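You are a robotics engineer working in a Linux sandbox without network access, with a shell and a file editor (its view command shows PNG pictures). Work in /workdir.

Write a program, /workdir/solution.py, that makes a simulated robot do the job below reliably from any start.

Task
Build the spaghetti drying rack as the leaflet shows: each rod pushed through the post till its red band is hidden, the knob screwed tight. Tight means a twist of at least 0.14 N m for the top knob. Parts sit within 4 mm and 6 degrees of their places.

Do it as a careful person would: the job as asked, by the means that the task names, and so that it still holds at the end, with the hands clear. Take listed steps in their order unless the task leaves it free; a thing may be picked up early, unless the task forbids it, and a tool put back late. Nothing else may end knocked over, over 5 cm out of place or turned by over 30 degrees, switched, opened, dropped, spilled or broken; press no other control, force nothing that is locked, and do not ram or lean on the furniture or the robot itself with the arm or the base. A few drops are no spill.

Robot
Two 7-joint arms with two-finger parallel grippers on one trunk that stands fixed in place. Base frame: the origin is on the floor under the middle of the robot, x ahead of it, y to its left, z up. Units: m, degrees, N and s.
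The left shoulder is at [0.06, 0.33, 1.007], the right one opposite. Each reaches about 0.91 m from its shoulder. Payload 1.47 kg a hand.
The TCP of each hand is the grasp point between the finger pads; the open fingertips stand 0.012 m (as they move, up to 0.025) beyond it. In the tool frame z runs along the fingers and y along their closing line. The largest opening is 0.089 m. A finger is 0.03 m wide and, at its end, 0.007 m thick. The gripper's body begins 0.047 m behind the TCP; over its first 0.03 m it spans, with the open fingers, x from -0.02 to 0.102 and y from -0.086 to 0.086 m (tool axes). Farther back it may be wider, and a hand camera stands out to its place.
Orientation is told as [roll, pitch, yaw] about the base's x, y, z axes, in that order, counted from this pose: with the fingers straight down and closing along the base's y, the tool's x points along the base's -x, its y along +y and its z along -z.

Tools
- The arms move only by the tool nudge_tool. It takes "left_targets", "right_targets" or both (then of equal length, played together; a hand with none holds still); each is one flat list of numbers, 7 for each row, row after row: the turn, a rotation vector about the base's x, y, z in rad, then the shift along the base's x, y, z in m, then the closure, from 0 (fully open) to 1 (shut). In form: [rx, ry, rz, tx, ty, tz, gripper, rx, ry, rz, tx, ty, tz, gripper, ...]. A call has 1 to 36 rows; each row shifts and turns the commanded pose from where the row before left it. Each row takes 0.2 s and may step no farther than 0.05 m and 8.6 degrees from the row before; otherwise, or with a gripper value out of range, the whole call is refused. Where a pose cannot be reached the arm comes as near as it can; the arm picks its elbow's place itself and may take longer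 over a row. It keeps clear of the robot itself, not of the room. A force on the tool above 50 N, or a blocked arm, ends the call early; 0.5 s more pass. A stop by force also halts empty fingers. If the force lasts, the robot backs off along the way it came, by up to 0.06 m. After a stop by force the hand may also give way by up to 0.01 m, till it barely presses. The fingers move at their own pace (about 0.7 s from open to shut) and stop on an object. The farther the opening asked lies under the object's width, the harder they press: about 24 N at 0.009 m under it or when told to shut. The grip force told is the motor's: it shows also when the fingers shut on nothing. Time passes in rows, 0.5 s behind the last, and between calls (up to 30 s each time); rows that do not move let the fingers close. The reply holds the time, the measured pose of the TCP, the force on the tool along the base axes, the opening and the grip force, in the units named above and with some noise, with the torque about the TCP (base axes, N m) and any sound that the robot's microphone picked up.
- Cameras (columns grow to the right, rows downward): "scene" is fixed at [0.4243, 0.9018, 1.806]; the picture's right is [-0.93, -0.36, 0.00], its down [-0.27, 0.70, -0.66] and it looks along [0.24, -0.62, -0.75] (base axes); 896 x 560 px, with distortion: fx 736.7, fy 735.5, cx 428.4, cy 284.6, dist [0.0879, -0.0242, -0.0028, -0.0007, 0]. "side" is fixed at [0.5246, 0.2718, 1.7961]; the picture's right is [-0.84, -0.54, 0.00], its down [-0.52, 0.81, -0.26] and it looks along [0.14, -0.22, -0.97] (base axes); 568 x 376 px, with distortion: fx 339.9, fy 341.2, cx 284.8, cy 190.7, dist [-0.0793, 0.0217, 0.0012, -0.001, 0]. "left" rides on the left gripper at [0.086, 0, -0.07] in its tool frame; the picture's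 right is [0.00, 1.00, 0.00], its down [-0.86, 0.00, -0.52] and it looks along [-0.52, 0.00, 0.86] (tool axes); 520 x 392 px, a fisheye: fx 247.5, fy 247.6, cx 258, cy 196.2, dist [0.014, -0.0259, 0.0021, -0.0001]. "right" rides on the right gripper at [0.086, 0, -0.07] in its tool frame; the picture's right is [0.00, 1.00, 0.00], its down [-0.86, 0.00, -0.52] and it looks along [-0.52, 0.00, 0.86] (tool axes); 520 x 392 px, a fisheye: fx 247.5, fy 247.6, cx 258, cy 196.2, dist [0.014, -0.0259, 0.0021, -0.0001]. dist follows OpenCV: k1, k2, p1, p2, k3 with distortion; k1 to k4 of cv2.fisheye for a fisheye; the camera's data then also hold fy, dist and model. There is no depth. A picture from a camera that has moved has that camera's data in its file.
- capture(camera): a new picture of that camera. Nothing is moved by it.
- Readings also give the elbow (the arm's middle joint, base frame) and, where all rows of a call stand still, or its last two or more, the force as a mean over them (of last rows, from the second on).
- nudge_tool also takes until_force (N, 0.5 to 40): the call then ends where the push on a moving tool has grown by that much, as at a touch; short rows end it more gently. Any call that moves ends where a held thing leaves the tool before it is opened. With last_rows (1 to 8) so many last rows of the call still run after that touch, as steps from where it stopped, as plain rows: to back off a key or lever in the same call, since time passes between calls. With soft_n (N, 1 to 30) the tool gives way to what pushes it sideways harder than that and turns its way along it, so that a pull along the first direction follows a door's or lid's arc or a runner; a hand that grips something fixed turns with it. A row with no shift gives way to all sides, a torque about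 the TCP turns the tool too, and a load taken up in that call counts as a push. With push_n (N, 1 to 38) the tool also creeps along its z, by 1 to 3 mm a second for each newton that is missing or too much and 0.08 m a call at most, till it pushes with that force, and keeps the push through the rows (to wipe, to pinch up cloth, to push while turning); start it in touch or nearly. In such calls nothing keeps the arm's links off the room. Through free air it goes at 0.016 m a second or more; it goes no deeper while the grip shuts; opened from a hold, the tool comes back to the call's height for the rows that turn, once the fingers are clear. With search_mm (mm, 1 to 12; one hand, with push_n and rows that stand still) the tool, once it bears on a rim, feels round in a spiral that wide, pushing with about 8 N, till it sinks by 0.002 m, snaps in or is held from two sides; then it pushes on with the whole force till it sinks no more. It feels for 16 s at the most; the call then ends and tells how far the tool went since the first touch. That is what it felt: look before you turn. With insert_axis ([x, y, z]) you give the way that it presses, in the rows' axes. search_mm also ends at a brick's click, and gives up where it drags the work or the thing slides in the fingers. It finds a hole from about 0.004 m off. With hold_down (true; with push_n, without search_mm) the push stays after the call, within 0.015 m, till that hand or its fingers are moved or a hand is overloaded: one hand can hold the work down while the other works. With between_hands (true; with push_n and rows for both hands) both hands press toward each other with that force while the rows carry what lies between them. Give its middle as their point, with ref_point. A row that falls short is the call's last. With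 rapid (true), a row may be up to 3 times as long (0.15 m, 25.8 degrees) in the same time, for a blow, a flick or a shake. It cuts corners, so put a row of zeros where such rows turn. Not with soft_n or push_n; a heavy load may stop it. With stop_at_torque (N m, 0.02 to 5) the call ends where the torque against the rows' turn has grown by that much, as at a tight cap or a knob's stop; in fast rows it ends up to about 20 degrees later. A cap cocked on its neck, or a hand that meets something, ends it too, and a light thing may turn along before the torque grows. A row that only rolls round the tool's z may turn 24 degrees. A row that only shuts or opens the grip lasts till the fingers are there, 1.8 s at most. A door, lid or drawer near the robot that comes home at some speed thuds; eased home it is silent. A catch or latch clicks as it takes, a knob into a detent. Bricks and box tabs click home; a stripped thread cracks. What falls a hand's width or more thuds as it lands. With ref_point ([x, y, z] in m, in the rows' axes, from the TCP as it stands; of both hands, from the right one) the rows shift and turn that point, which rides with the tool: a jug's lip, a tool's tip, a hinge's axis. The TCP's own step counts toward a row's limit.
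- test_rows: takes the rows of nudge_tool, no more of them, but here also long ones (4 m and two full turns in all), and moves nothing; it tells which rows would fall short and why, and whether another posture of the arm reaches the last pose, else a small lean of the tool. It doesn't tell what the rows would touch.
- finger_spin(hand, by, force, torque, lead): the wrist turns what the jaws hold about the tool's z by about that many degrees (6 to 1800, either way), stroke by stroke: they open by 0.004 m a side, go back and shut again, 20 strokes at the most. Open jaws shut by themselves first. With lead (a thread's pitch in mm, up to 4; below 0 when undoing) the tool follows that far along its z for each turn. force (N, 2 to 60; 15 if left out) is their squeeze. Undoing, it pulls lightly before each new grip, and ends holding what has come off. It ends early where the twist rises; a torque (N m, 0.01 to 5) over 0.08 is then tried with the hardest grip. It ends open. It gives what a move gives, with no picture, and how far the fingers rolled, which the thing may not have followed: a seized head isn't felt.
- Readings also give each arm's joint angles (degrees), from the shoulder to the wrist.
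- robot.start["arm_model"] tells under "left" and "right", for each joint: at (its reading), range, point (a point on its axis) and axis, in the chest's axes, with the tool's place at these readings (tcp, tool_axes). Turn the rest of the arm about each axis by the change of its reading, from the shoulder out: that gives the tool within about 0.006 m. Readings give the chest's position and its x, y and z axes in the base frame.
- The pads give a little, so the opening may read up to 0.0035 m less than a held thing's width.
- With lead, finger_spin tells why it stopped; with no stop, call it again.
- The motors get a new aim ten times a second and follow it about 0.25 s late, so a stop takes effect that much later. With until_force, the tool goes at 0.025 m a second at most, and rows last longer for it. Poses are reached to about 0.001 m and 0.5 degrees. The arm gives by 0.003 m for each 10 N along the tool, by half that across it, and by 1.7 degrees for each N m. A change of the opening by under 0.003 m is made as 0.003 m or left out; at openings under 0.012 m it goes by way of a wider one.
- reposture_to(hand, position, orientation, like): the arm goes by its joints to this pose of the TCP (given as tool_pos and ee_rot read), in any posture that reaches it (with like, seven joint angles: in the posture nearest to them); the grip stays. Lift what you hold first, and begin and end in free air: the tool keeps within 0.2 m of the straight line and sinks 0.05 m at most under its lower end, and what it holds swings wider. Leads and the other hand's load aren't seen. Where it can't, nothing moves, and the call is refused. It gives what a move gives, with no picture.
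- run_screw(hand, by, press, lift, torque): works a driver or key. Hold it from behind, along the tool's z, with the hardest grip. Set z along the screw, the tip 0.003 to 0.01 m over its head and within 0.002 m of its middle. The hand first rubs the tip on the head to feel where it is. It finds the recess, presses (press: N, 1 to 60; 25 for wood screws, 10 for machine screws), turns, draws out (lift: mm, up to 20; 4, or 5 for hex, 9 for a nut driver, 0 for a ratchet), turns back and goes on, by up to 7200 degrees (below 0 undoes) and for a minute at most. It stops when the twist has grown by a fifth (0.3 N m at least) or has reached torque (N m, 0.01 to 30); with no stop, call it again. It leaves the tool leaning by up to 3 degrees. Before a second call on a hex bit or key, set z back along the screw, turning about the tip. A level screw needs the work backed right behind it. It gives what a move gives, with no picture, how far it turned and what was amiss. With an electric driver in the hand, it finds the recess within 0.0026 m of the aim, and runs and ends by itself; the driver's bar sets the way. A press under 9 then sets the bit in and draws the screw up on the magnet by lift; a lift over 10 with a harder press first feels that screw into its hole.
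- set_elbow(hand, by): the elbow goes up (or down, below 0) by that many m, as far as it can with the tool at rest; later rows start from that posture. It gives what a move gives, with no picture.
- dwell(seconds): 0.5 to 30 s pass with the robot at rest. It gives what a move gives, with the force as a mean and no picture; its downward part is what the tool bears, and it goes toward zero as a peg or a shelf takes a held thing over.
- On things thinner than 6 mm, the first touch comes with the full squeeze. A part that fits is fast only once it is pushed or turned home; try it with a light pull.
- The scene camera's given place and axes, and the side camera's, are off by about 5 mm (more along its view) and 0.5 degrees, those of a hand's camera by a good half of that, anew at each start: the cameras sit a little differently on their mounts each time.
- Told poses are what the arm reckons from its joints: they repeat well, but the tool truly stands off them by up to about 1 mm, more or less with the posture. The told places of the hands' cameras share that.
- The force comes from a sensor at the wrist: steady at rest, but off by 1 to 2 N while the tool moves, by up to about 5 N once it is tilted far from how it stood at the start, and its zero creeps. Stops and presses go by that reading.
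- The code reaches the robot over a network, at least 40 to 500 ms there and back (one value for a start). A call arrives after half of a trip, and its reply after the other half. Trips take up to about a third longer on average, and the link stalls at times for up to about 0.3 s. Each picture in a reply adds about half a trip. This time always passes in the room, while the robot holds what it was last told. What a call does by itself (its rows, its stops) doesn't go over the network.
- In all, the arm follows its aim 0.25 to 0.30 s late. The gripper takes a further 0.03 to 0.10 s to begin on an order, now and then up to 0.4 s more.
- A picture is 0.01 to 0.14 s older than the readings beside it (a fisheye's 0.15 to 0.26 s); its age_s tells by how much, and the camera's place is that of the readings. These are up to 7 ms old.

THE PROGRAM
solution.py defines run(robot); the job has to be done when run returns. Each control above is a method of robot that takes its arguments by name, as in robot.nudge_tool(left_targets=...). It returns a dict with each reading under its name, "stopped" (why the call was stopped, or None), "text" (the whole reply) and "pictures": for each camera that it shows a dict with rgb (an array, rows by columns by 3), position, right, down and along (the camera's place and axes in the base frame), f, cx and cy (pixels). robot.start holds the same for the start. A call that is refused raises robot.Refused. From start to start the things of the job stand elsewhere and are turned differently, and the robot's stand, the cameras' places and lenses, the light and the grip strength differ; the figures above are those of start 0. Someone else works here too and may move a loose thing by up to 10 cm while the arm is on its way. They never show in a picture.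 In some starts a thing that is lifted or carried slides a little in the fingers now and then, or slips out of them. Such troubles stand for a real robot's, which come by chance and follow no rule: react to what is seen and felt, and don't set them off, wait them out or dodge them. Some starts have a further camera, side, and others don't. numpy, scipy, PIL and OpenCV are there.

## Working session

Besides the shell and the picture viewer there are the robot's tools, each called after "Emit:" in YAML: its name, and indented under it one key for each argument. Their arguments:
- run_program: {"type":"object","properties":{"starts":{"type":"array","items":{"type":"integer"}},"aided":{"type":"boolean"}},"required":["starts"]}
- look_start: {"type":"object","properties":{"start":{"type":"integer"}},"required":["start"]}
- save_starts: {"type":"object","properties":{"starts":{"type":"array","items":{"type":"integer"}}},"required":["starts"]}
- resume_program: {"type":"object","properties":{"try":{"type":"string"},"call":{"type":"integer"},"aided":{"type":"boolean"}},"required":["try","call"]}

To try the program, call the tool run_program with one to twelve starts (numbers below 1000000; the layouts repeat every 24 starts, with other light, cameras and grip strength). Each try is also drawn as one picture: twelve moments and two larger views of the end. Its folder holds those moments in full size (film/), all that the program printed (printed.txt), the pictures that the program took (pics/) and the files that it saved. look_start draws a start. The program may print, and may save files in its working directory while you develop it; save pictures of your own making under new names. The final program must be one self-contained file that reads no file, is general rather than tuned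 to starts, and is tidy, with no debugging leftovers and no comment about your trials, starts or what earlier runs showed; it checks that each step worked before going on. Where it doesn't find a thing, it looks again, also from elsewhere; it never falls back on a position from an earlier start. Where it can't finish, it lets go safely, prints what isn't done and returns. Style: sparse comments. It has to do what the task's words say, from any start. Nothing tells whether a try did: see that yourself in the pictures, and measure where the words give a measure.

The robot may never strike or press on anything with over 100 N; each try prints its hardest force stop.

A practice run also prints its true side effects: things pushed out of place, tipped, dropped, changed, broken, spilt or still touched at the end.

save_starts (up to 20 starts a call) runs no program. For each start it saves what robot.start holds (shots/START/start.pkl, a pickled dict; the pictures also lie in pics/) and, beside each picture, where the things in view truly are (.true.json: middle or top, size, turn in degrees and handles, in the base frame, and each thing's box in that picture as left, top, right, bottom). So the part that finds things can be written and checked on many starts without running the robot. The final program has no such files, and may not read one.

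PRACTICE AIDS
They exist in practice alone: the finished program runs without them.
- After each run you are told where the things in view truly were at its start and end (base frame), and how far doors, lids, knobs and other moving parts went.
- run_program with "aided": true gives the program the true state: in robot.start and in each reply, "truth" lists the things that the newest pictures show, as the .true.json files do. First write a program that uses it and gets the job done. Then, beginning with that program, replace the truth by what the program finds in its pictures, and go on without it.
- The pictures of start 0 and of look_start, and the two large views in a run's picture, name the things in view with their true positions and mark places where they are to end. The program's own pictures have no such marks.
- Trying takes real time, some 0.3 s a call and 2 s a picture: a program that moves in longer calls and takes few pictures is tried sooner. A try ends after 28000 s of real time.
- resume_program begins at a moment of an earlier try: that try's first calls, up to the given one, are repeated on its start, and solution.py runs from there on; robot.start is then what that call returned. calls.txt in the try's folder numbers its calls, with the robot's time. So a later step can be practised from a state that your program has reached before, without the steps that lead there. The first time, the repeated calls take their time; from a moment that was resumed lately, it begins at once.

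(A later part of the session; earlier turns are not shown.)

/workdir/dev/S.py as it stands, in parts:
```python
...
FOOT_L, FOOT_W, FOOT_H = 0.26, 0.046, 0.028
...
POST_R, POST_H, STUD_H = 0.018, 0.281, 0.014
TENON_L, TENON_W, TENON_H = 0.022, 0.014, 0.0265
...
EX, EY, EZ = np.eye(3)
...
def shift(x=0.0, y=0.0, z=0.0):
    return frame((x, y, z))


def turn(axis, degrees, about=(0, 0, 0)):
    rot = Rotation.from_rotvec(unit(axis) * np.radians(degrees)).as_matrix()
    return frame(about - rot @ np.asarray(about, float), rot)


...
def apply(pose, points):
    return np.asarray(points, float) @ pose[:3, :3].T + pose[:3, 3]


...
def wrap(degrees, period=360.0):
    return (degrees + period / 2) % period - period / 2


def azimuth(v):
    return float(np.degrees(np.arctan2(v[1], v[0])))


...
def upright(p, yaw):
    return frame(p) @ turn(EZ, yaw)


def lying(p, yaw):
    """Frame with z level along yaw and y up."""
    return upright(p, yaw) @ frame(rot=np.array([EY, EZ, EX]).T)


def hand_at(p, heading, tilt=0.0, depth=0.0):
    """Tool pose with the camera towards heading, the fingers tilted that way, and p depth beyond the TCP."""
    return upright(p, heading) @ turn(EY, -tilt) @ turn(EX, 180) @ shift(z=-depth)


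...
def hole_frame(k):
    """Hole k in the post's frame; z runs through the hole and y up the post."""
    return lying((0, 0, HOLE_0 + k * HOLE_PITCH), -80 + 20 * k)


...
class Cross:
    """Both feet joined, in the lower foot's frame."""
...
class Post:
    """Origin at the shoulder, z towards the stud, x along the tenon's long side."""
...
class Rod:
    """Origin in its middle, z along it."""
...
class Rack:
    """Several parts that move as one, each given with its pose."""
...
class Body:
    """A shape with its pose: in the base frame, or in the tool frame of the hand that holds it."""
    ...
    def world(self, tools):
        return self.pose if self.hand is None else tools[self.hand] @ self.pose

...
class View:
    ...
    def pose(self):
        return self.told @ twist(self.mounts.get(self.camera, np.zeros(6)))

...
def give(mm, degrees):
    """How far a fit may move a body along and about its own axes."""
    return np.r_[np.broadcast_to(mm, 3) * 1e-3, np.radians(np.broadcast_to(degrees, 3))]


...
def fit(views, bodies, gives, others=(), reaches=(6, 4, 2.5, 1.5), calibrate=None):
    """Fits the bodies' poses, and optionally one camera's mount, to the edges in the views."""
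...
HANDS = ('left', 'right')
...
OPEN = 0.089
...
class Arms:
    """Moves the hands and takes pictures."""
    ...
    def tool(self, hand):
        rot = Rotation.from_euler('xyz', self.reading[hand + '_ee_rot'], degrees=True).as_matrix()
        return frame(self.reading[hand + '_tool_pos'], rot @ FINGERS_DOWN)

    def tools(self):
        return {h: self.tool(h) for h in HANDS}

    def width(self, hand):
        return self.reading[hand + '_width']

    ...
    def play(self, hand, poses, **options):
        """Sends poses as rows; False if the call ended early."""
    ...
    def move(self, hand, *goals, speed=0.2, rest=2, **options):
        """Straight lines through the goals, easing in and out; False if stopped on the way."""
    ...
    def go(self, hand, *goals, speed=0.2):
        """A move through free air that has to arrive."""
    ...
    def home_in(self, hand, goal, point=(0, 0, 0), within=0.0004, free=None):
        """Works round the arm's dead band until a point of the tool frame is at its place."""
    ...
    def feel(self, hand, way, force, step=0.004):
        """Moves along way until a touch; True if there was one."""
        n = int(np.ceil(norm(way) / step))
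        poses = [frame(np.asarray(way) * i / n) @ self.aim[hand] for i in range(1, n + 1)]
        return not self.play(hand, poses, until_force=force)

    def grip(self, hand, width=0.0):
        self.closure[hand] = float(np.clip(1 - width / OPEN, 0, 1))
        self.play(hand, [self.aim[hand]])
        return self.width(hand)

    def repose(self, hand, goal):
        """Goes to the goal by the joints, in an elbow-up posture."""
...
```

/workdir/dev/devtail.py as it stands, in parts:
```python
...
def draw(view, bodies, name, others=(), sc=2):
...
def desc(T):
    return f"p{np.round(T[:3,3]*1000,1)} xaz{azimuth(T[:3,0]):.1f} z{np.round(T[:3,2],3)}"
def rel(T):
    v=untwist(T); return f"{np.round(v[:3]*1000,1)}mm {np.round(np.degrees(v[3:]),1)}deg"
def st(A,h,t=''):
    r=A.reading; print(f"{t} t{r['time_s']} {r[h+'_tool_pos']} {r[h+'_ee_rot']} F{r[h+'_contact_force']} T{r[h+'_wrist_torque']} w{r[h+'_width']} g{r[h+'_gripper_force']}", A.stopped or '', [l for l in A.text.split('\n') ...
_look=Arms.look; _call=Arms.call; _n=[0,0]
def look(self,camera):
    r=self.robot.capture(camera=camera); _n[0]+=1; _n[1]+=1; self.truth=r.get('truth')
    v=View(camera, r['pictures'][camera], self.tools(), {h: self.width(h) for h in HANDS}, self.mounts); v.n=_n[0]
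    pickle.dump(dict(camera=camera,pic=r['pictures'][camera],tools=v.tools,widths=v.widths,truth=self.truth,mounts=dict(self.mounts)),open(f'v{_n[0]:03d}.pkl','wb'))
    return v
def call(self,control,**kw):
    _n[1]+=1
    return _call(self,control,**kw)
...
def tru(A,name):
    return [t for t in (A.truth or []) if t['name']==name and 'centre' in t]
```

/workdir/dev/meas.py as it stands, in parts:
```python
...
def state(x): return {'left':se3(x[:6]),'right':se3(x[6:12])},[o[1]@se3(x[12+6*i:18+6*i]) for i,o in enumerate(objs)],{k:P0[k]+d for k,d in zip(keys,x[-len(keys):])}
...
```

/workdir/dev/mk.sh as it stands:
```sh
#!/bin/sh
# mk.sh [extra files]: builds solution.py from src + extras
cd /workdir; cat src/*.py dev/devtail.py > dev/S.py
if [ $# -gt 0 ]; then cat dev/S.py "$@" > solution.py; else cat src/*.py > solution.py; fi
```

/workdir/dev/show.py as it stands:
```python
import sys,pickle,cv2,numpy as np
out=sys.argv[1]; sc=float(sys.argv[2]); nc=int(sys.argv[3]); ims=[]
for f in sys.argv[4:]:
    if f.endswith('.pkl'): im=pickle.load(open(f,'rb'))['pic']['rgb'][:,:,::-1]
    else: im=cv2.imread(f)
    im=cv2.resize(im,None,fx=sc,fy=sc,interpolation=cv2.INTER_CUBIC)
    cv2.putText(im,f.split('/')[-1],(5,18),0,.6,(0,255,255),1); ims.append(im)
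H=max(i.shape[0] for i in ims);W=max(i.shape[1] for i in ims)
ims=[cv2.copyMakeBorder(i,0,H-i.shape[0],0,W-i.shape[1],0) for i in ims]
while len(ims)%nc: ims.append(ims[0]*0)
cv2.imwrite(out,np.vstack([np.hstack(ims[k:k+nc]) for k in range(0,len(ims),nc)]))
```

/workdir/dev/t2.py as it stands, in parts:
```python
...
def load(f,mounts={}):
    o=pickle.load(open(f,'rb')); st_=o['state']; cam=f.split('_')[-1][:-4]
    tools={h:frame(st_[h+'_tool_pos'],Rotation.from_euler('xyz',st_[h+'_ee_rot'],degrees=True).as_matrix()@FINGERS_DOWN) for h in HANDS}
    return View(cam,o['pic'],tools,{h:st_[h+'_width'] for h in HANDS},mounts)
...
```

Emit:
run_program:
  starts: [22]
  aided: true

```text
start 22: the program crashed; ended at 56 s after 31 calls; force stops 0; side effects: none; picture: runs/008_start22/film.png
truly, at the start (base frame, m): lower foot middle [0.715, 0.098, 0.754], turned -90.0 degrees; upper foot middle [0.732, 0.325, 0.762], turned 0.0 degrees; rack post middle [0.701, 0.421, 0.766], turned -90.0 degrees; drying rod middle [0.707, -0.115, 0.766], turned -18.0 degrees; drying rod middle [0.698, -0.143, 0.766], turned -18.0 degrees; drying rod middle [0.689, -0.17, 0.766], turned -18.0 degrees; drying rod middle [0.68, -0.198, 0.766], turned -18.0 degrees; drying rod middle [0.671, -0.227, 0.766], turned -18.0 degrees; drying rod middle [0.662, -0.253, 0.766], turned -18.0 degrees; drying rod middle [0.653, -0.28, 0.766], turned -18.0 degrees; drying rod middle [0.644, -0.309, 0.766], turned -18.0 degrees; drying rod middle [0.635, -0.336, 0.766], turned -18.0 degrees; top knob middle [0.555, 0.357, 0.766], turned 123.0 degrees; tumbler middle [0.416, -0.764, 0.674], turned 180.0 degrees; post board middle [0.7, 0.37, 0.751], turned -90.0 degrees
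truly, at the end (base frame, m): lower foot middle [0.611, 0.08, 0.754], turned -100.0 degrees; upper foot middle [0.676, 0.25, 0.763], turned -2.0 degrees; rack post middle [0.701, 0.421, 0.766], turned -90.0 degrees; drying rod middle [0.707, -0.115, 0.766], turned -18.0 degrees; drying rod middle [0.698, -0.143, 0.766], turned -18.0 degrees; drying rod middle [0.689, -0.17, 0.766], turned -18.0 degrees; drying rod middle [0.68, -0.198, 0.766], turned -18.0 degrees; drying rod middle [0.671, -0.227, 0.766], turned -18.0 degrees; drying rod middle [0.662, -0.253, 0.766], turned -18.0 degrees; drying rod middle [0.653, -0.28, 0.766], turned -18.0 degrees; drying rod middle [0.644, -0.309, 0.766], turned -18.0 degrees; drying rod middle [0.635, -0.336, 0.766], turned -18.0 degrees; top knob middle [0.555, 0.357, 0.766], turned 123.0 degrees; post board middle [0.7, 0.37, 0.751], turned -90.0 degrees; rod board middle [0.671, -0.226, 0.753], turned -108.0 degrees; rack leaflet middle [1.024, 0.12, 0.873], turned -97.0 degrees
 t7.4 [0.5998, 0.2503, 0.9197] [0.0, 10.0, -179.9] F[-0.2, 0.0, 0.0] T[0.0, -0.03, 0.0] w0.0888 g0.1  
p[714.3  98.7 740. ] xaz89.5 z[-0.001  0.002  1.   ] 0.9585024085940981 430
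p[731.9 325.6 747.6] xaz-0.1 z[-0.     0.003  1.   ] 0.949945431678683 366
p[565.4 422.3 766.1] xaz89.9 z[ 1.    -0.002  0.   ] 0.8277707754678726 581
{'left': array([ 0.0018,  0.0017,  0.0032, -0.0099,  0.0003,  0.0052])}
at t28.7 [0.7142, 0.14, 0.7671] [0.0, 0.0, 89.7] F[0.0, 0.1, 0.2] T[0.01, 0.0, 0.01] w0.0701 g0.1  
grip t30.5 [0.7143, 0.1399, 0.7673] [0.0, 0.0, 89.7] F[0.1, 0.0, 0.1] T[-0.02, 0.04, -0.01] w0.0461 g27.7  
lift t32.3 [0.7142, 0.1397, 0.8067] [0.0, -0.2, 89.7] F[0.1, 0.1, -2.1] T[0.08, 0.02, -0.01] w0.0461 g27.8  
in hand [ 0.2  0.6 -0.1]mm [-0.1 -0.   0.2]deg 0.8580011332430694
True
down t37.3 [0.6178, 0.1212, 0.7669] [0.2, -0.1, 79.9] F[-0.1, 0.1, -1.5] T[0.02, -0.02, 0.0] w0.0461 g28.0 stopped in row 6 (left hand): the force on the tool changed by as much as was asked; the commanded pose now lies on the row's line, as far along as the tool got 
p[610.1  81.  739.4] xaz79.9 z[ 0.001 -0.     1.   ]
p[610.   80.9 739.9] xaz79.8 z[-0. -0.  1.] 0.9701795472551455
p[732.1 324.8 747.6] xaz-0.2 z[0.    0.003 1.   ] 0.9869038484936659
at t49.5 [0.6871, 0.3247, 0.7757] [0.0, 0.0, -179.9] F[-0.1, 0.1, 0.1] T[-0.01, -0.02, 0.01] w0.0664 g0.0  
grip t51.3 [0.6871, 0.3248, 0.7759] [0.0, 0.0, -180.0] F[-1.3, -0.2, 1.6] T[0.08, 0.17, 0.01] w0.0461 g28.2  
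lift t53.2 [0.6868, 0.3255, 0.8249] [0.0, -0.1, -179.9] F[0.0, -0.1, -2.1] T[0.03, 0.09, 0.0] w0.0461 g28.1  
in hand [-1.1  0.1 -0.1]mm [-0.   0.  -0.2]deg 0.8831041104504695
Traceback (most recent call last):
  File "solution.py", line 700, in run
    A.go(L,shift(z=.06)@goal,shift(z=.02)@goal,speed=.15)
    ~~~~^^^^^^^^^^^^^^^^^^^^^^^^^^^^^^^^^^^^^^^^^^^^^^^^^
  File "solution.py", line 586, in go
    raise Failed(f'the {hand} hand was stopped on its way')
<run_path>.Failed: the left hand was stopped on its way
```

```bash
cd /workdir && tail -5 runs/008_start22/calls.txt; ls runs/008_start22 runs/008_start22/film
```

```text
27 49.5 s nudge_tool
28 51.3 s nudge_tool
29 53.2 s nudge_tool
30 53.3 s capture
31 55.9 s nudge_tool
runs/008_start22:
calls.txt
d1.png
d2.png
film
film.png
pics
printed.txt
solution.py
v001.pkl
v002.pkl
v003.pkl
v004.pkl
v005.pkl
v006.pkl
v007.pkl
v008.pkl
v009.pkl

runs/008_start22/film:
00_0s.png
01_7s.png
02_12s.png
03_18s.png
04_24s.png
05_30s.png
06_30s.png
07_36s.png
08_41s.png
09_48s.png
10_53s.png
11_56s.png
```

View /workdir/runs/008_start22/film.png

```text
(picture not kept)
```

```bash
cd /workdir && python3 - <<'EOF'
s=open('dev/devtail.py').read()
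s=s.replace("""    _n[1]+=1
    return _call(self,control,**kw)""","""    _n[1]+=1
    r=_call(self,control,**kw)
    extra=[l for l in self.text.split('\\n') if not l.startswith(('left_','right_','chest','time_s')) and 'joints allow' not in l and l!=self.stopped and l.strip()]
    if (self.stopped and 'as much as was asked' not in self.stopped) or extra: print(f'  [call {_n[1]} {control}]',self.stopped or '',extra or '')
    return r""")
s=s.replace(""", A.stopped or '', [l for l in A.text.split('\\n') if not l.startswith(('left_','right_','chest','time_s')) and 'joints allow' not in l and l!=A.stopped] or '')""",""", 'STOP' if A.stopped else '')""")
open('dev/devtail.py','w').write(s)
EOF
sh dev/mk.sh dev/x1.py
```

```text
(no output)
```

Emit:
run_program:
  starts: [22,46]
  aided: true

```text
start 22: the program crashed; ended at 32 s after 16 calls; force stops 0; side effects: none; picture: runs/009_start22/film.png
truly, at the start (base frame, m): lower foot middle [0.715, 0.098, 0.754], turned -90.0 degrees; upper foot middle [0.732, 0.325, 0.762], turned 0.0 degrees; rack post middle [0.701, 0.421, 0.766], turned -90.0 degrees; drying rod middle [0.707, -0.115, 0.766], turned -18.0 degrees; drying rod middle [0.698, -0.143, 0.766], turned -18.0 degrees; drying rod middle [0.689, -0.17, 0.766], turned -18.0 degrees; drying rod middle [0.68, -0.198, 0.766], turned -18.0 degrees; drying rod middle [0.671, -0.227, 0.766], turned -18.0 degrees; drying rod middle [0.662, -0.253, 0.766], turned -18.0 degrees; drying rod middle [0.653, -0.28, 0.766], turned -18.0 degrees; drying rod middle [0.644, -0.309, 0.766], turned -18.0 degrees; drying rod middle [0.635, -0.336, 0.766], turned -18.0 degrees; top knob middle [0.555, 0.357, 0.766], turned 123.0 degrees;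 tumbler middle [0.416, -0.764, 0.674], turned 180.0 degrees; post board middle [0.7, 0.37, 0.751], turned -90.0 degrees
truly, at the end (base frame, m): lower foot middle [0.715, 0.1, 0.754], turned -90.0 degrees; upper foot middle [0.732, 0.325, 0.762], turned 0.0 degrees; rack post middle [0.701, 0.421, 0.766], turned -90.0 degrees; drying rod middle [0.707, -0.115, 0.766], turned -18.0 degrees; drying rod middle [0.698, -0.143, 0.766], turned -18.0 degrees; drying rod middle [0.689, -0.17, 0.766], turned -18.0 degrees; drying rod middle [0.68, -0.198, 0.766], turned -18.0 degrees; drying rod middle [0.671, -0.227, 0.766], turned -18.0 degrees; drying rod middle [0.662, -0.253, 0.766], turned -18.0 degrees; drying rod middle [0.653, -0.28, 0.766], turned -18.0 degrees; drying rod middle [0.644, -0.309, 0.766], turned -18.0 degrees; drying rod middle [0.635, -0.336, 0.766], turned -18.0 degrees; top knob middle [0.555, 0.357, 0.766], turned 123.0 degrees; post board middle [0.7, 0.37, 0.751], turned -90.0 degrees; rod board middle [0.671, -0.226, 0.753], turned -108.0 degrees; rack leaflet middle [1.024, 0.12, 0.873], turned -97.0 degrees
 t7.4 [0.6002, 0.2503, 0.9197] [0.0, 9.8, -180.0] F[-0.2, 0.0, 0.0] T[0.01, -0.04, 0.0] w0.0888 g0.1 
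p[714.4  98.8 739.3] xaz89.6 z[-0. -0.  1.] 0.9591723692309451 430
p[731.8 325.2 747.7] xaz-0.1 z[-0.002  0.003  1.   ] 0.9429226533870572 362
p[565.3 421.7 765.9] xaz89.9 z[ 1.    -0.002  0.002] 0.8226517837616051 587
{'left': array([ 0.0019,  0.0015,  0.0036, -0.0097, -0.0001,  0.0027])}
at t28.5 [0.7143, 0.1396, 0.7661] [0.1, -0.2, 89.7] F[-0.2, -0.1, 0.0] T[0.03, -0.04, 0.0] w0.0701 g0.1 
grip t30.3 [0.7142, 0.1397, 0.7663] [0.0, -0.2, 89.7] F[-0.1, 0.0, 0.1] T[-0.03, -0.07, 0.03] w0.0461 g28.1 
  [call 16 nudge_tool] stopped in row 6 (left hand): the held thing left the tool; the commanded pose is now the measured one 
Traceback (most recent call last):
  File "solution.py", line 684, in run
    A.go(L,shift(z=.04)@g,speed=.1); st(A,L,'lift')
    ~~~~^^^^^^^^^^^^^^^^^^^^^^^^^^^
  File "solution.py", line 586, in go
    raise Failed(f'the {hand} hand was stopped on its way')
<run_path>.Failed: the left hand was stopped on its way

start 46: the program ran to its end; ended at 94 s after 51 calls; force stops 0; side effects: none; picture: runs/009_start46/film.png
truly, at the start (base frame, m): lower foot middle [0.715, 0.098, 0.754], turned -90.0 degrees; upper foot middle [0.732, 0.325, 0.762], turned 0.0 degrees; rack post middle [0.701, 0.421, 0.766], turned -90.0 degrees; drying rod middle [0.707, -0.115, 0.766], turned -18.0 degrees; drying rod middle [0.698, -0.143, 0.766], turned -18.0 degrees; drying rod middle [0.689, -0.17, 0.766], turned -18.0 degrees; drying rod middle [0.68, -0.198, 0.766], turned -18.0 degrees; drying rod middle [0.671, -0.227, 0.766], turned -18.0 degrees; drying rod middle [0.662, -0.253, 0.766], turned -18.0 degrees; drying rod middle [0.653, -0.28, 0.766], turned -18.0 degrees; drying rod middle [0.644, -0.309, 0.766], turned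 -18.0 degrees; drying rod middle [0.635, -0.336, 0.766], turned -18.0 degrees; top knob middle [0.555, 0.357, 0.766], turned 123.0 degrees
truly, at the end (base frame, m): lower foot middle [0.609, 0.079, 0.754], turned -103.0 degrees; upper foot middle [0.609, 0.079, 0.754], turned -13.0 degrees; rack post middle [0.701, 0.421, 0.766], turned -90.0 degrees; drying rod middle [0.707, -0.115, 0.766], turned -18.0 degrees; drying rod middle [0.698, -0.143, 0.766], turned -18.0 degrees; drying rod middle [0.689, -0.17, 0.766], turned -18.0 degrees; drying rod middle [0.68, -0.198, 0.766], turned -18.0 degrees; drying rod middle [0.671, -0.227, 0.766], turned -18.0 degrees; drying rod middle [0.662, -0.253, 0.766], turned -18.0 degrees; drying rod middle [0.653, -0.28, 0.766], turned -18.0 degrees; drying rod middle [0.644, -0.309, 0.766], turned -18.0 degrees; drying rod middle [0.635, -0.336, 0.766], turned -18.0 degrees; top knob middle [0.555, 0.357, 0.766], turned 123.0 degrees; rod board middle [0.671, -0.226, 0.753], turned -108.0 degrees; post board middle [0.7, 0.37, 0.751], turned -90.0 degrees
09991042555 546
{'left': array([-0.001 , -0.0013, -0.0054, -0.0027,  0.0015,  0.0064])}
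at t27.6 [0.715, 0.1389, 0.7667] [-0.1, -0.1, 89.5] F[-0.1, 0.3, 0.3] T[-0.03, -0.02, 0.01] w0.0701 g0.0 
grip t29.2 [0.7151, 0.1389, 0.7668] [0.0, -0.1, 89.5] F[0.5, -0.2, 0.1] T[0.02, 0.01, 0.02] w0.046 g28.1 
lift t31.0 [0.7151, 0.1383, 0.8071] [0.0, -0.3, 89.5] F[0.2, 0.3, -2.0] T[0.04, 0.03, 0.0] w0.046 g27.8 
in hand [ 0.1 -0.  -0.5]mm [-0.1  0.2 -0.1]deg 0.8137788171285355
True
down t36.0 [0.6165, 0.1209, 0.767] [0.1, -0.2, 80.3] F[0.1, 0.1, -1.2] T[-0.02, 0.03, -0.01] w0.046 g27.1 STOP
p[610.   80.4 739.4] xaz80.3 z[0.    0.001 1.   ]
p[610.4  80.8 739.7] xaz80.2 z[-0. -0.  1.] 0.9689437372940887
p[732.6 324.  748. ] xaz-0.1 z[0.    0.006 1.   ] 0.9575003107591761
at t47.6 [0.6874, 0.3243, 0.7757] [0.1, -0.1, 179.5] F[0.1, 0.1, 0.2] T[-0.01, 0.02, 0.01] w0.0665 g0.1 
grip t49.4 [0.6874, 0.3245, 0.7759] [0.1, -0.1, 179.6] F[0.0, 0.0, 0.5] T[0.04, 0.08, 0.04] w0.046 g27.1 
lift t51.2 [0.6877, 0.3248, 0.8257] [0.1, -0.3, 179.6] F[0.0, 0.2, -1.9] T[-0.04, 0.08, 0.0] w0.046 g27.9 
in hand [-0.2 -0.2 -0.7]mm [ 0.   0.2 -0.1]deg 0.8674434588126738
over [0.  0.3 0. ]mm [-0.  0.  0.]deg 0.8962951958927741 0.9322171617742767
[ 0.1  0.7 16.9]mm [-0.1  0.1  0.1]deg
[-0.2 -0.1 16.9]mm [-0.1  0.1  0.1]deg
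CALL 38
feel False t65.8 [0.5658, 0.0889, 0.7765] [-0.2, 0.0, 170.0] F[0.6, 0.1, -2.1] T[-0.02, 0.13, -0.01] w0.046 g27.8 
[-0.   0.1  8.7]mm [-0.1  0.1  0.1]deg
feel False t67.3 [0.5652, 0.0889, 0.7684] [-0.2, 0.0, 170.0] F[0.4, 0.1, -2.0] T[-0.04, 0.07, -0.02] w0.046 g28.0 
[-0.6  0.   0.6]mm [-0.1  0.1  0.1]deg
feel True t68.5 [0.5654, 0.0889, 0.768] [-0.2, 0.0, 170.0] F[-0.1, 0.1, -1.7] T[0.01, 0.09, 0.0] w0.046 g28.2 STOP
[-0.4  0.1  0.2]mm [-0.1  0.1  0.1]deg
  [call 43 nudge_tool]  ['the left tool went since the first touch: [-0.0009, 0.0001, -0.0041]']
search t86.0 [0.565, 0.0888, 0.7639] [0.0, 0.8, 167.1] F[1.8, -1.7, 4.5] T[-0.21, -0.11, 0.01] w0.046 g27.8 
[-0.5 -2.5 -3.2]mm [-0.3 -0.7 -2.9]deg
[('lower foot', [0.608, 0.079, 0.754], -102.0), ('upper foot', [0.608, 0.079, 0.754], -13.0)]
pull t89.4 [0.5652, 0.0883, 0.7762] [0.1, 0.9, 167.0] F[-0.2, 0.2, -2.0] T[-0.01, 0.06, -0.01] w0.046 g27.5 
[('lower foot', [0.608, 0.079, 0.754], -102.0), ('upper foot', [0.608, 0.078, 0.767], -13.0)]
down t91.0 [0.5654, 0.0884, 0.7751] [0.2, 1.1, 167.1] F[-0.2, 0.3, -1.9] T[-0.02, 0.05, -0.01] w0.046 g27.3 STOP
p[609.3  78.5 739.8] xaz76.8 z[0. 0. 1.] 0.8916085868473422
CALL 51
```

```bash
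cd /workdir && cat >> dev/devtail.py <<'EOF'
def resume(robot,path):
    S=pickle.load(open(path,'rb'))
    for k,v in S['start'].items(): robot.start.setdefault(k,v)
    A=Arms(robot); A.mounts.update(S['mounts']); A.closure.update(S.get('closure',{})); _n[1]=S.get('n',0)
    for h in HANDS:
        if h not in S.get('closure',{}): A.closure[h]=float(np.clip(1-A.width(h)/OPEN,0,1))
    if 'aim' in S: A.aim.update(S['aim'])
    return A,S
def save(A,name,**kw):
    print('SAVED',name,'CALL',_n[1])
    pickle.dump(dict(kw,mounts=dict(A.mounts),closure=dict(A.closure),aim=dict(A.aim),n=_n[1],start={k:v for k,v in A.robot.start.items() if k!='pictures'}),open(name+'.pkl','wb'))
def trs(A,*names):
    print('   truth',[(t['name'],t['centre'],t.get('yaw'),t.get('tilt')) for n in names for t in tru(A,n)])
EOF
cat > dev/x2.py <<'EOF'

def run(robot):
    A,S=resume(robot,'/workdir/runs/009_start46/state.pkl'); L,Rr='left','right'; _n[1]=51
    X=Body(Cross(),S['X']); P=Body(Post(),S['P'])
    A.go(L,shift(z=.03)@A.aim[L])
    def grasp(): return hand_at(apply(P.pose,(0,0,.12))+(0,0,.010),azimuth(P.pose[:3,2]))
    A.grip(L,.06); A.go(L,shift(-.08,0,.08)@grasp()); vs=[A.look(L)]; A.go(L,shift(z=.06)@grasp()); vs.append(A.look(L))
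    fit(vs,[P],[give((3,1,3),(1,2,10))]); print(desc(P.pose),P.score,P.pose[:3,0])
    g=grasp(); A.go(L,g,speed=.08); st(A,L,'at'); A.grip(L); st(A,L,'grip')
    P.pose=inv(A.tool(L))@P.pose; P.hand=L
    A.go(L,shift(z=.06)@g,speed=.1); st(A,L,'lift')
    v=A.look(L); old=P.pose; fit([v],[P],[give((1,2,2),(4,1,5))]); print('in hand',rel(inv(old)@P.pose),P.score); draw(v,[P],'d1.png')
    seat=X.pose@shift(z=FOOT_H)
    goal=seat@inv(P.pose); print(desc(goal))
    # right camera calibration on the cross
    rs=[]
    for p,hd,tl in (((0,-.02,.1),90,0),((-.03,-.02,.10),30,0),((.02,-.06,.09),120,20),((0,-.13,.04),90,50)):
        g=hand_at(X.at+p,hd,tl)
        if not rs: A.repose(Rr,g)
        else: A.go(Rr,g)
        rs.append(A.look(Rr))
    old=X.pose; fit(rs,[X],[give((1,1,1),(.2,.2,1))],calibrate=Rr,reaches=(10,6,4,2.5,1.5,1.5)); print('right cal',rel(inv(old)@X.pose),X.score,A.mounts[Rr]); X.pose=old
    A.go(Rr,hand_at(X.at+(0.02,-.15,.035),97,65)); st(A,Rr)
    mid=hand_at((.66,.26,.95),azimuth(goal[:3,2]),45)
    A.go(L,shift(z=.09)@A.aim[L],mid,shift(z=.08)@goal,speed=.15); st(A,L,'up'); print(A.reading['left_joint angles'])
    A.go(L,shift(z=.034)@goal,speed=.08)
    v=A.look(L); old=P.pose; fit([v],[P],[give((1,2,2),(4,1,5))]); print('in hand',rel(inv(old)@P.pose),P.score); draw(v,[P,X],'d2.png')
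    save(A,'s1',X=X.pose,P=P.pose)
    v=A.look(Rr); X2=Body(Cross(),X.pose); P2=Body(Post(),P.pose,L); draw(v,[P2,X2],'d3.png')
    fit([v],[X2,P2],[give((2,2,.5),(.2,.2,1)),give(2,(2,2,3))]); draw(v,[P2,X2],'d4.png')
    print('left est',rel(inv(seat)@P.world(A.tools())),'right est',rel(inv(X2.pose@shift(z=FOOT_H))@P2.world(A.tools())),X2.score,P2.score)
    goal=seat@inv(P.pose)
    A.go(L,shift(z=.030)@goal,speed=.05); A.home_in(L,shift(z=.030)@goal,apply(P.pose,(0,0,-TENON_H)),free=EZ); print(rel(inv(seat)@P.world(A.tools())))
    for i in range(5):
        t=A.feel(L,(0,0,-.008),8,.002); st(A,L,f'feel {t}'); print(rel(inv(seat)@P.world(A.tools())))
        if t: break
    v=A.look(Rr); draw(v,[P,X],'d5.png'); trs(A,'lower foot','upper foot','rack post')
    save(A,'s2',X=X.pose,P=P.pose)
EOF
sh dev/mk.sh dev/x2.py
```

```text
(no output)
```

Emit:
resume_program:
  try: "009_start46"
  call: 51
  aided: true

```text
start 46: the program ran to its end; ended at 140 s after 30 calls; force stops 0; side effects: drier post is still touched; picture: runs/010_start46/film.png
truly, at the start (base frame, m): lower foot middle [0.715, 0.098, 0.754], turned -90.0 degrees; upper foot middle [0.732, 0.325, 0.762], turned 0.0 degrees; rack post middle [0.701, 0.421, 0.766], turned -90.0 degrees; drying rod middle [0.707, -0.115, 0.766], turned -18.0 degrees; drying rod middle [0.698, -0.143, 0.766], turned -18.0 degrees; drying rod middle [0.689, -0.17, 0.766], turned -18.0 degrees; drying rod middle [0.68, -0.198, 0.766], turned -18.0 degrees; drying rod middle [0.671, -0.227, 0.766], turned -18.0 degrees; drying rod middle [0.662, -0.253, 0.766], turned -18.0 degrees; drying rod middle [0.653, -0.28, 0.766], turned -18.0 degrees; drying rod middle [0.644, -0.309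, 0.766], turned -18.0 degrees; drying rod middle [0.635, -0.336, 0.766], turned -18.0 degrees; top knob middle [0.555, 0.357, 0.766], turned 123.0 degrees
truly, at the end (base frame, m): lower foot middle [0.609, 0.079, 0.754], turned -103.0 degrees; upper foot middle [0.609, 0.079, 0.754], turned -13.0 degrees; rack post middle [0.611, 0.079, 0.904], turned -102.0 degrees; drying rod middle [0.712, -0.117, 0.766], turned -18.0 degrees; drying rod middle [0.699, -0.142, 0.766], turned -18.0 degrees; drying rod middle [0.694, -0.171, 0.766], turned -18.0 degrees; drying rod middle [0.688, -0.201, 0.766], turned -18.0 degrees; drying rod middle [0.671, -0.226, 0.766], turned -18.0 degrees; drying rod middle [0.663, -0.253, 0.766], turned -18.0 degrees; drying rod middle [0.654, -0.28, 0.766], turned -18.0 degrees; drying rod middle [0.644, -0.309, 0.766], turned -18.0 degrees; drying rod middle [0.636, -0.336, 0.766], turned -18.0 degrees; top knob middle [0.555, 0.357, 0.766], turned 123.0 degrees; rod board middle [0.672, -0.226, 0.753], turned -108.0 degrees; post board middle [0.7, 0.369, 0.751], turned -90.0 degrees; rack leaflet middle [1.024, 0.12, 0.873], turned -97.0 degrees
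p[566.3 420.6 766.9] xaz89.9 z[ 1.    -0.002 -0.002] 0.866916796903807 [0.0024 0.9994 0.0342]
at t104.3 [0.6867, 0.4204, 0.776] [0.0, -0.2, 180.0] F[-0.1, 0.3, 0.2] T[-0.04, -0.03, 0.0] w0.0604 g0.1 
grip t106.1 [0.6866, 0.4205, 0.7762] [-0.4, -0.2, 179.9] F[-1.5, -0.2, 0.8] T[-0.02, -0.1, -0.01] w0.0355 g27.9 
lift t108.1 [0.6862, 0.4205, 0.836] [-0.4, -0.3, 179.9] F[-0.1, 0.0, -1.7] T[-0.01, 0.02, -0.02] w0.0355 g27.6 
in hand [-0.2 -0.1 -0.2]mm [-0.1  0.1  0.2]deg 0.7479156338123133
p[600.1  81.1 888.3] xaz-40.8 z[ 0.966 -0.257 -0.003]
right cal [ 0.5  1.1 -0.7]mm [-0.2  0.   0.1]deg 0.7999150767072798 [ 0.0003  0.0016 -0.0014  0.0022 -0.0007 -0.0095]
 t123.0 [0.6302, -0.0705, 0.7795] [0.6, 63.7, -82.8] F[-2.7, 0.5, 8.5] T[-0.83, -0.01, -0.38] w0.0888 g0.1 
up t128.9 [0.6003, 0.082, 0.9676] [-13.8, 89.9, 151.8] F[-0.2, 0.6, -1.7] T[0.03, 0.04, -0.09] w0.0355 g28.1 
[-17.8, 60.6, 61.7, 130.4, 6.7, -88.2, -50.8]
in hand [-0.1 -0.8 -0.3]mm [ 0.2 -0.  -0. ]deg 0.7699005363762993
SAVED s1 CALL 73
left est [ 0.5 -0.8 33.1]mm [ 0.2 -0.   0.6]deg right est [ 0.  -2.1 32.8]mm [0.3 0.2 0.2]deg 0.8657148975295375 0.5260963567188797
[-0.1  0.  30. ]mm [ 0.2 -0.   0.6]deg
feel False t134.2 [0.5994, 0.0817, 0.9096] [4.3, 89.7, 169.9] F[-0.8, 0.1, -2.0] T[-0.01, 0.14, -0.06] w0.0355 g28.4 
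[ 0.2  0.3 21. ]mm [0.3 0.  0.5]deg
feel False t135.6 [0.5988, 0.082, 0.9027] [-4.3, 89.9, 161.4] F[-0.1, -0.2, -1.5] T[-0.02, 0.06, -0.03] w0.0355 g27.5 
[ 0.4  0.5 14.2]mm [0.1 0.  0.6]deg
feel False t137.0 [0.5992, 0.0817, 0.8939] [-15.9, 89.8, 149.8] F[-0.3, 0.6, -2.0] T[0.01, 0.0, -0.08] w0.0355 g28.1 
[0.3 0.3 5.3]mm [ 0.2 -0.   0.6]deg
feel False t138.5 [0.5991, 0.0818, 0.8897] [-26.2, 90.0, 139.5] F[-2.1, 0.8, 4.3] T[0.05, 0.1, -0.03] w0.0355 g27.7 
[ 0.3 -0.   1.2]mm [0.  0.  0.6]deg
feel True t139.9 [0.6, 0.0816, 0.8896] [150.9, 89.5, -43.4] F[0.7, 0.4, -0.4] T[0.04, -0.13, -0.03] w0.0355 g27.6 STOP
[-0.2 -1.8  1.2]mm [-0.4  0.3  0.6]deg
   truth [('lower foot', [0.609, 0.079, 0.754], -103.0, 0), ('upper foot', [0.609, 0.079, 0.754], -13.0, 0), ('rack post', [0.611, 0.079, 0.904], -102.0, 1)]
SAVED s2 CALL 81
```

```bash
cd /workdir && python3 dev/show.py dev/v/a.png 0.6 2 runs/010_start46/d{1,2,4,5}.png
```

```text
(no output)
```

View /workdir/dev/v/a.png

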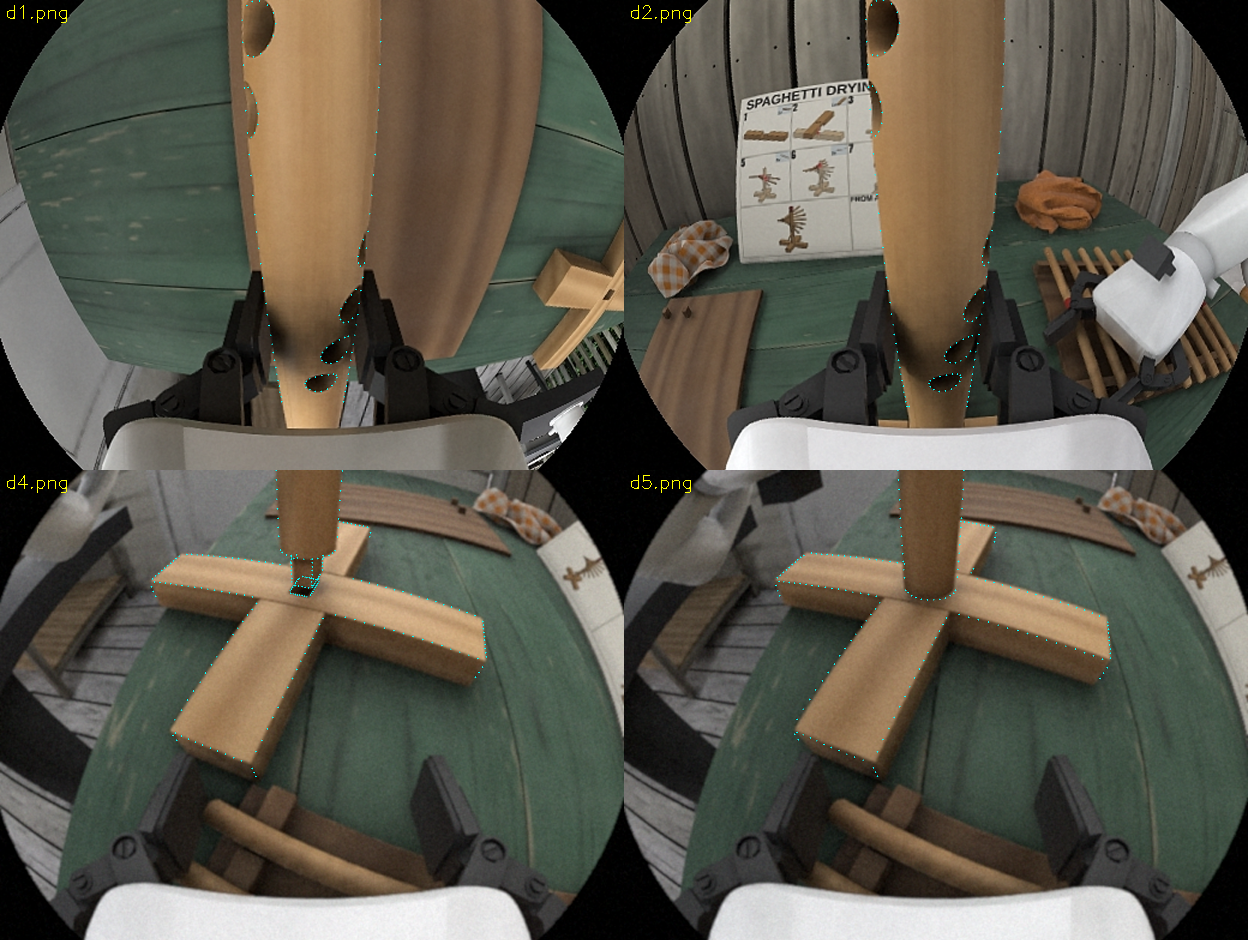

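```bash
cd /workdir && cat > dev/x3.py <<'EOF'

def run(robot):
    A,S=resume(robot,'/workdir/runs/010_start46/s2.pkl'); L,Rr='left','right'
    X=Body(Cross(),S['X']); P=Body(Post(),S['P'],L); seat=X.pose@shift(z=FOOT_H)
    A.go(Rr,shift(z=.03)@A.aim[Rr])
    def rep(t):
        st(A,L,t); print('    ',rel(inv(seat)@P.world(A.tools())))
    def ck():
        v=A.look(Rr); trs(A,'lower foot','upper foot','rack post'); return v
    A.move(L,shift(z=.008)@A.aim[L],speed=.02); rep('pull'); ck()
    A.feel(L,(0,0,-.02),6,.002); rep('down')
    base=A.aim[L]
    for d in (3,6,9,12):
        A.play(L,[shift(z=-d/1000)@base]*4); rep(f'press{d}')
    ck()
    A.move(L,base,speed=.02); rep('relax')
    A.move(L,shift(z=.008)@A.tool(L),speed=.02); rep('pull'); ck()
    A.feel(L,(0,0,-.02),6,.002); rep('down')
    A.grip(L,.07); A.go(L,A.aim[L]@shift(z=-.07),speed=.1); ck()
    K=Body(Rack([(Cross(),np.eye(4)),(Post(seated=True),shift(z=FOOT_H))]),X.pose)
    vs=[A.look(L),A.look(Rr)]; fit(vs,[K],[give((3,3,1),(.1,.1,2))]); print(desc(K.pose),K.score); draw(vs[0],[K],'d1.png')
    # top hold
    top=apply(K.pose,(0,0,FOOT_H+POST_H))
    g=hand_at(top+(0,0,.06),0,10)
    A.go(L,shift(-.03,0,.15)@A.aim[L]); A.repose(L,hand_at(top+(-.06,0,.08),0,10)); A.go(L,g); st(A,L,'over'); print(A.reading['left_joint angles'])
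    v=A.look(L); draw(v,[K],'d2.png')
    save(A,'s3',K=K.pose)
EOF
sh dev/mk.sh dev/x3.py
```

```text
(no output)
```

Emit:
resume_program:
  try: "010_start46"
  call: 81
  aided: true

```text
start 46: the program crashed; ended at 164 s after 20 calls; force stops 0; side effects: none; picture: runs/011_start46/film.png
truly, at the start (base frame, m): lower foot middle [0.715, 0.098, 0.754], turned -90.0 degrees; upper foot middle [0.732, 0.325, 0.762], turned 0.0 degrees; rack post middle [0.701, 0.421, 0.766], turned -90.0 degrees; drying rod middle [0.707, -0.115, 0.766], turned -18.0 degrees; drying rod middle [0.698, -0.143, 0.766], turned -18.0 degrees; drying rod middle [0.689, -0.17, 0.766], turned -18.0 degrees; drying rod middle [0.68, -0.198, 0.766], turned -18.0 degrees; drying rod middle [0.671, -0.227, 0.766], turned -18.0 degrees; drying rod middle [0.662, -0.253, 0.766], turned -18.0 degrees; drying rod middle [0.653, -0.28, 0.766], turned -18.0 degrees; drying rod middle [0.644, -0.309, 0.766], turned -18.0 degrees; drying rod middle [0.635, -0.336, 0.766], turned -18.0 degrees; top knob middle [0.555, 0.357, 0.766], turned 123.0 degrees
truly, at the end (base frame, m): lower foot middle [0.608, 0.08, 0.754], turned -102.0 degrees; upper foot middle [0.608, 0.08, 0.754], turned -13.0 degrees; rack post middle [0.608, 0.08, 0.903], turned -102.0 degrees; drying rod middle [0.712, -0.117, 0.766], turned -18.0 degrees; drying rod middle [0.699, -0.142, 0.766], turned -18.0 degrees; drying rod middle [0.694, -0.171, 0.766], turned -18.0 degrees; drying rod middle [0.688, -0.201, 0.766], turned -18.0 degrees; drying rod middle [0.671, -0.226, 0.766], turned -18.0 degrees; drying rod middle [0.663, -0.253, 0.766], turned -18.0 degrees; drying rod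 middle [0.654, -0.28, 0.766], turned -18.0 degrees; drying rod middle [0.644, -0.309, 0.766], turned -18.0 degrees; drying rod middle [0.636, -0.335, 0.766], turned -18.0 degrees; top knob middle [0.555, 0.357, 0.766], turned 123.0 degrees; rod board middle [0.672, -0.226, 0.753], turned -108.0 degrees; post board middle [0.7, 0.369, 0.751], turned -90.0 degrees; orange t-shirt middle [0.995, -0.291, 0.768], its own corners (two of the hem, then the upper outer ends) [[0.932, -0.273, 0.742], [0.961, -0.36, 0.742], [0.991, -0.387, 0.741], [0.951, -0.209, 0.741]], the middle of its top edge [1.095, -0.312, 0.742], 21% lying open
7.8 STOP
     [ 0.6 -0.2  1. ]mm [0.  0.  0.6]deg
press3 t148.1 [0.5991, 0.082, 0.8894] [-42.8, 90.0, 123.1] F[-1.7, 1.4, 5.3] T[0.09, 0.05, -0.05] w0.0355 g27.7 
     [0.5 0.  0.9]mm [0.  0.  0.8]deg
press6 t149.6 [0.5987, 0.0818, 0.8894] [-159.0, 89.8, 6.7] F[-2.9, 2.3, 10.0] T[0.14, 0.03, -0.04] w0.0355 g27.8 
     [ 0.3 -0.   0.9]mm [-0.2 -0.   0.6]deg
press9 t151.0 [0.5993, 0.0815, 0.8893] [-171.7, 89.3, -6.0] F[-2.7, 2.8, 14.7] T[0.16, -0.05, -0.08] w0.0355 g27.6 
     [ 0.2 -1.7  0.9]mm [-0.7 -0.   0.6]deg
press12 t152.4 [0.5994, 0.0816, 0.8888] [179.9, 88.7, -14.7] F[-2.5, 2.7, 19.3] T[0.11, -0.15, -0.06] w0.0355 g27.3 
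     [ 0.  -3.1  0.6]mm [-1.3  0.1  0.3]deg
   truth [('lower foot', [0.608, 0.08, 0.754], -103.0, 0), ('upper foot', [0.609, 0.08, 0.754], -13.0, 0), ('rack post', [0.611, 0.079, 0.904], -102.0, 1)]
relax t154.6 [0.5997, 0.0817, 0.8891] [154.3, 90.0, -40.5] F[0.9, -0.2, -0.2] T[-0.06, -0.14, -0.06] w0.0355 g27.9 
     [ 0.2 -0.6  0.6]mm [0.  0.  0.1]deg
pull t156.2 [0.6, 0.082, 0.8972] [7.6, 89.9, 172.4] F[-0.2, 0.4, -2.0] T[-0.01, 0.0, -0.07] w0.0355 g27.7 
     [ 0.5 -0.6  8.7]mm [ 0.1  0.  -0.3]deg
   truth [('lower foot', [0.608, 0.08, 0.754], -102.0, 0), ('upper foot', [0.608, 0.08, 0.754], -13.0, 0), ('rack post', [0.611, 0.079, 0.912], -103.0, 1)]
down t158.4 [0.5996, 0.082, 0.889] [64.9, 90.0, -130.3] F[0.3, 0.4, -0.4] T[-0.01, -0.07, -0.07] w0.0355 g28.1 STOP
     [ 0.4 -0.4  0.5]mm [ 0.   0.  -0.3]deg
   truth [('lower foot', [0.608, 0.08, 0.754], -102.0, 0), ('upper foot', [0.608, 0.08, 0.754], -13.0, 0), ('rack post', [0.608, 0.08, 0.903], -102.0, 0)]
p[608.2  80.  740. ] xaz77.6 z[ 0.001 -0.001  1.   ] 0.774582910842423
  [call 101 nudge_tool]  ['left hand out of reach, approached as far as the arm can: row 3 (row 3: joint 2, 6 at its end (1 is at the shoulder); short by 0.008 m and 0.0 degrees)']
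Traceback (most recent call last):
  File "solution.py", line 702, in run
    A.go(L,shift(-.03,0,.15)@A.aim[L]); A.repose(L,hand_at(top+(-.06,0,.08),0,10)); A.go(L,g); st(A,L,'over'); print(A.reading['left_joint angles'])
    ~~~~^^^^^^^^^^^^^^^^^^^^^^^^^^^^^^
  File "solution.py", line 586, in go
    raise Failed(f'the {hand} hand was stopped on its way')
<run_path>.Failed: the left hand was stopped on its way
```

```bash
cd /workdir && cat > dev/x4.py <<'EOF'

def run(robot):
    A,S=resume(robot,'/workdir/runs/010_start46/s2.pkl'); L,Rr='left','right'; _n[1]=101
    A.aim=A.tools(); A.closure[L]=1-.07/OPEN
    K=Body(Rack([(Cross(),np.eye(4)),(Post(seated=True),shift(z=FOOT_H))]),upright((.6082,.080,.740),77.6))
    top=apply(K.pose,(0,0,FOOT_H+POST_H))
    A.repose(L,hand_at(top+(-.08,0.03,.08),0,20)); st(A,L,'over'); print(A.reading['left_joint angles'])
    P=Body(Post(seated=True),K.pose@shift(z=FOOT_H)); X=Body(Cross(),K.pose)
    vs=[A.look(L)]
    def hole(k): return P.world(A.tools())@hole_frame(k)
    def need(k): return wrap(90-azimuth(hole(k)[:3,2]),180)
    print('need',need(0))
    A.go(L,hand_at(top+(0,0,.045),90-need(0))); st(A,L,'over'); print(A.reading['left_joint angles'])
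    vs.append(A.look(L)); fit(vs,[P,X],[give((3,3,1),(1,1,4)),give((3,3,1),(.1,.1,2))]); print(desc(P.pose),P.score,desc(X.pose),X.score); draw(vs[0],[P,X],'d1.png'); draw(vs[1],[P,X],'d2.png')
    top=apply(P.pose,(0,0,POST_H)); n=need(0)
    g=hand_at(top+(0,0,.006),90-n); A.grip(L,.06); A.go(L,g,speed=.06); A.grip(L); st(A,L,'grip')
    P.pose=inv(A.tool(L))@P.pose; P.hand=L
    g2=turn(EZ,n,top)@g
    A.play(L,[turn(EZ,n*t,top)@g for t in np.linspace(0,1,int(abs(n)/3)+2)[1:]]+[g2]*2); st(A,L,'turned')
    v=A.look(L); old=P.pose; X.pose=turn(EZ,n,top)@X.pose; fit([v],[P,X],[give((2,2,1),(1,1,6)),give((3,3,1),(.1,.1,6))]); print(rel(inv(old)@P.pose),P.score,desc(P.world(A.tools())),desc(X.pose),X.score); draw(v,[P,X],'d3.png'); trs(A,'lower foot','upper foot','rack post')
    # rod
    A.go(Rr,shift(z=.05)@A.aim[Rr]); A.repose(Rr,hand_at((.60,-.15,.87),-18,40)); v=A.look(Rr)
    rods=sorted(tru(A,'drying rod'),key=lambda t:-t['centre'][1]); RB=[Body(Rod(),lying(t['centre'],wrap(t['yaw'],180))) for t in rods]
    R=RB[0]; fit([v],RB[:3],[give((2,.3,3),(.1,2,.01))]*3,RB[3:]); print(desc(R.pose),R.score,rods[0]['centre'])
    def grasp(): return hand_at(apply(R.pose,(0,0,-.065)),azimuth(R.pose[:3,2]),56,.015)
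    A.grip(Rr,.028); A.go(Rr,shift(z=.03)@grasp()); v=A.look(Rr); fit([v],RB[:3],[give((2,.3,3),(.1,2,.01))]*3,RB[3:]); print(desc(R.pose),R.score); draw(v,RB,'d4.png')
    g=grasp(); A.go(Rr,shift(z=.012)@g); print(A.feel(Rr,(0,0,-.012),3,.002)); st(A,Rr,'at'); A.grip(Rr); st(A,Rr,'grip')
    R.pose=inv(A.tool(Rr))@R.pose; R.hand=Rr
    A.go(Rr,shift(z=.05)@g,speed=.1); st(A,Rr,'lift')
    v=A.look(Rr); old=R.pose; fit([v],[R],[give((1,2,3),(4,1,.01))],RB[1:]); print('in hand',rel(inv(old)@R.pose),R.score); draw(v,[R],'d5.png')
    save(A,'s4',X=X.pose,P=P.pose,R=R.pose)
EOF
sh dev/mk.sh dev/x4.py
```

```text
(no output)
```

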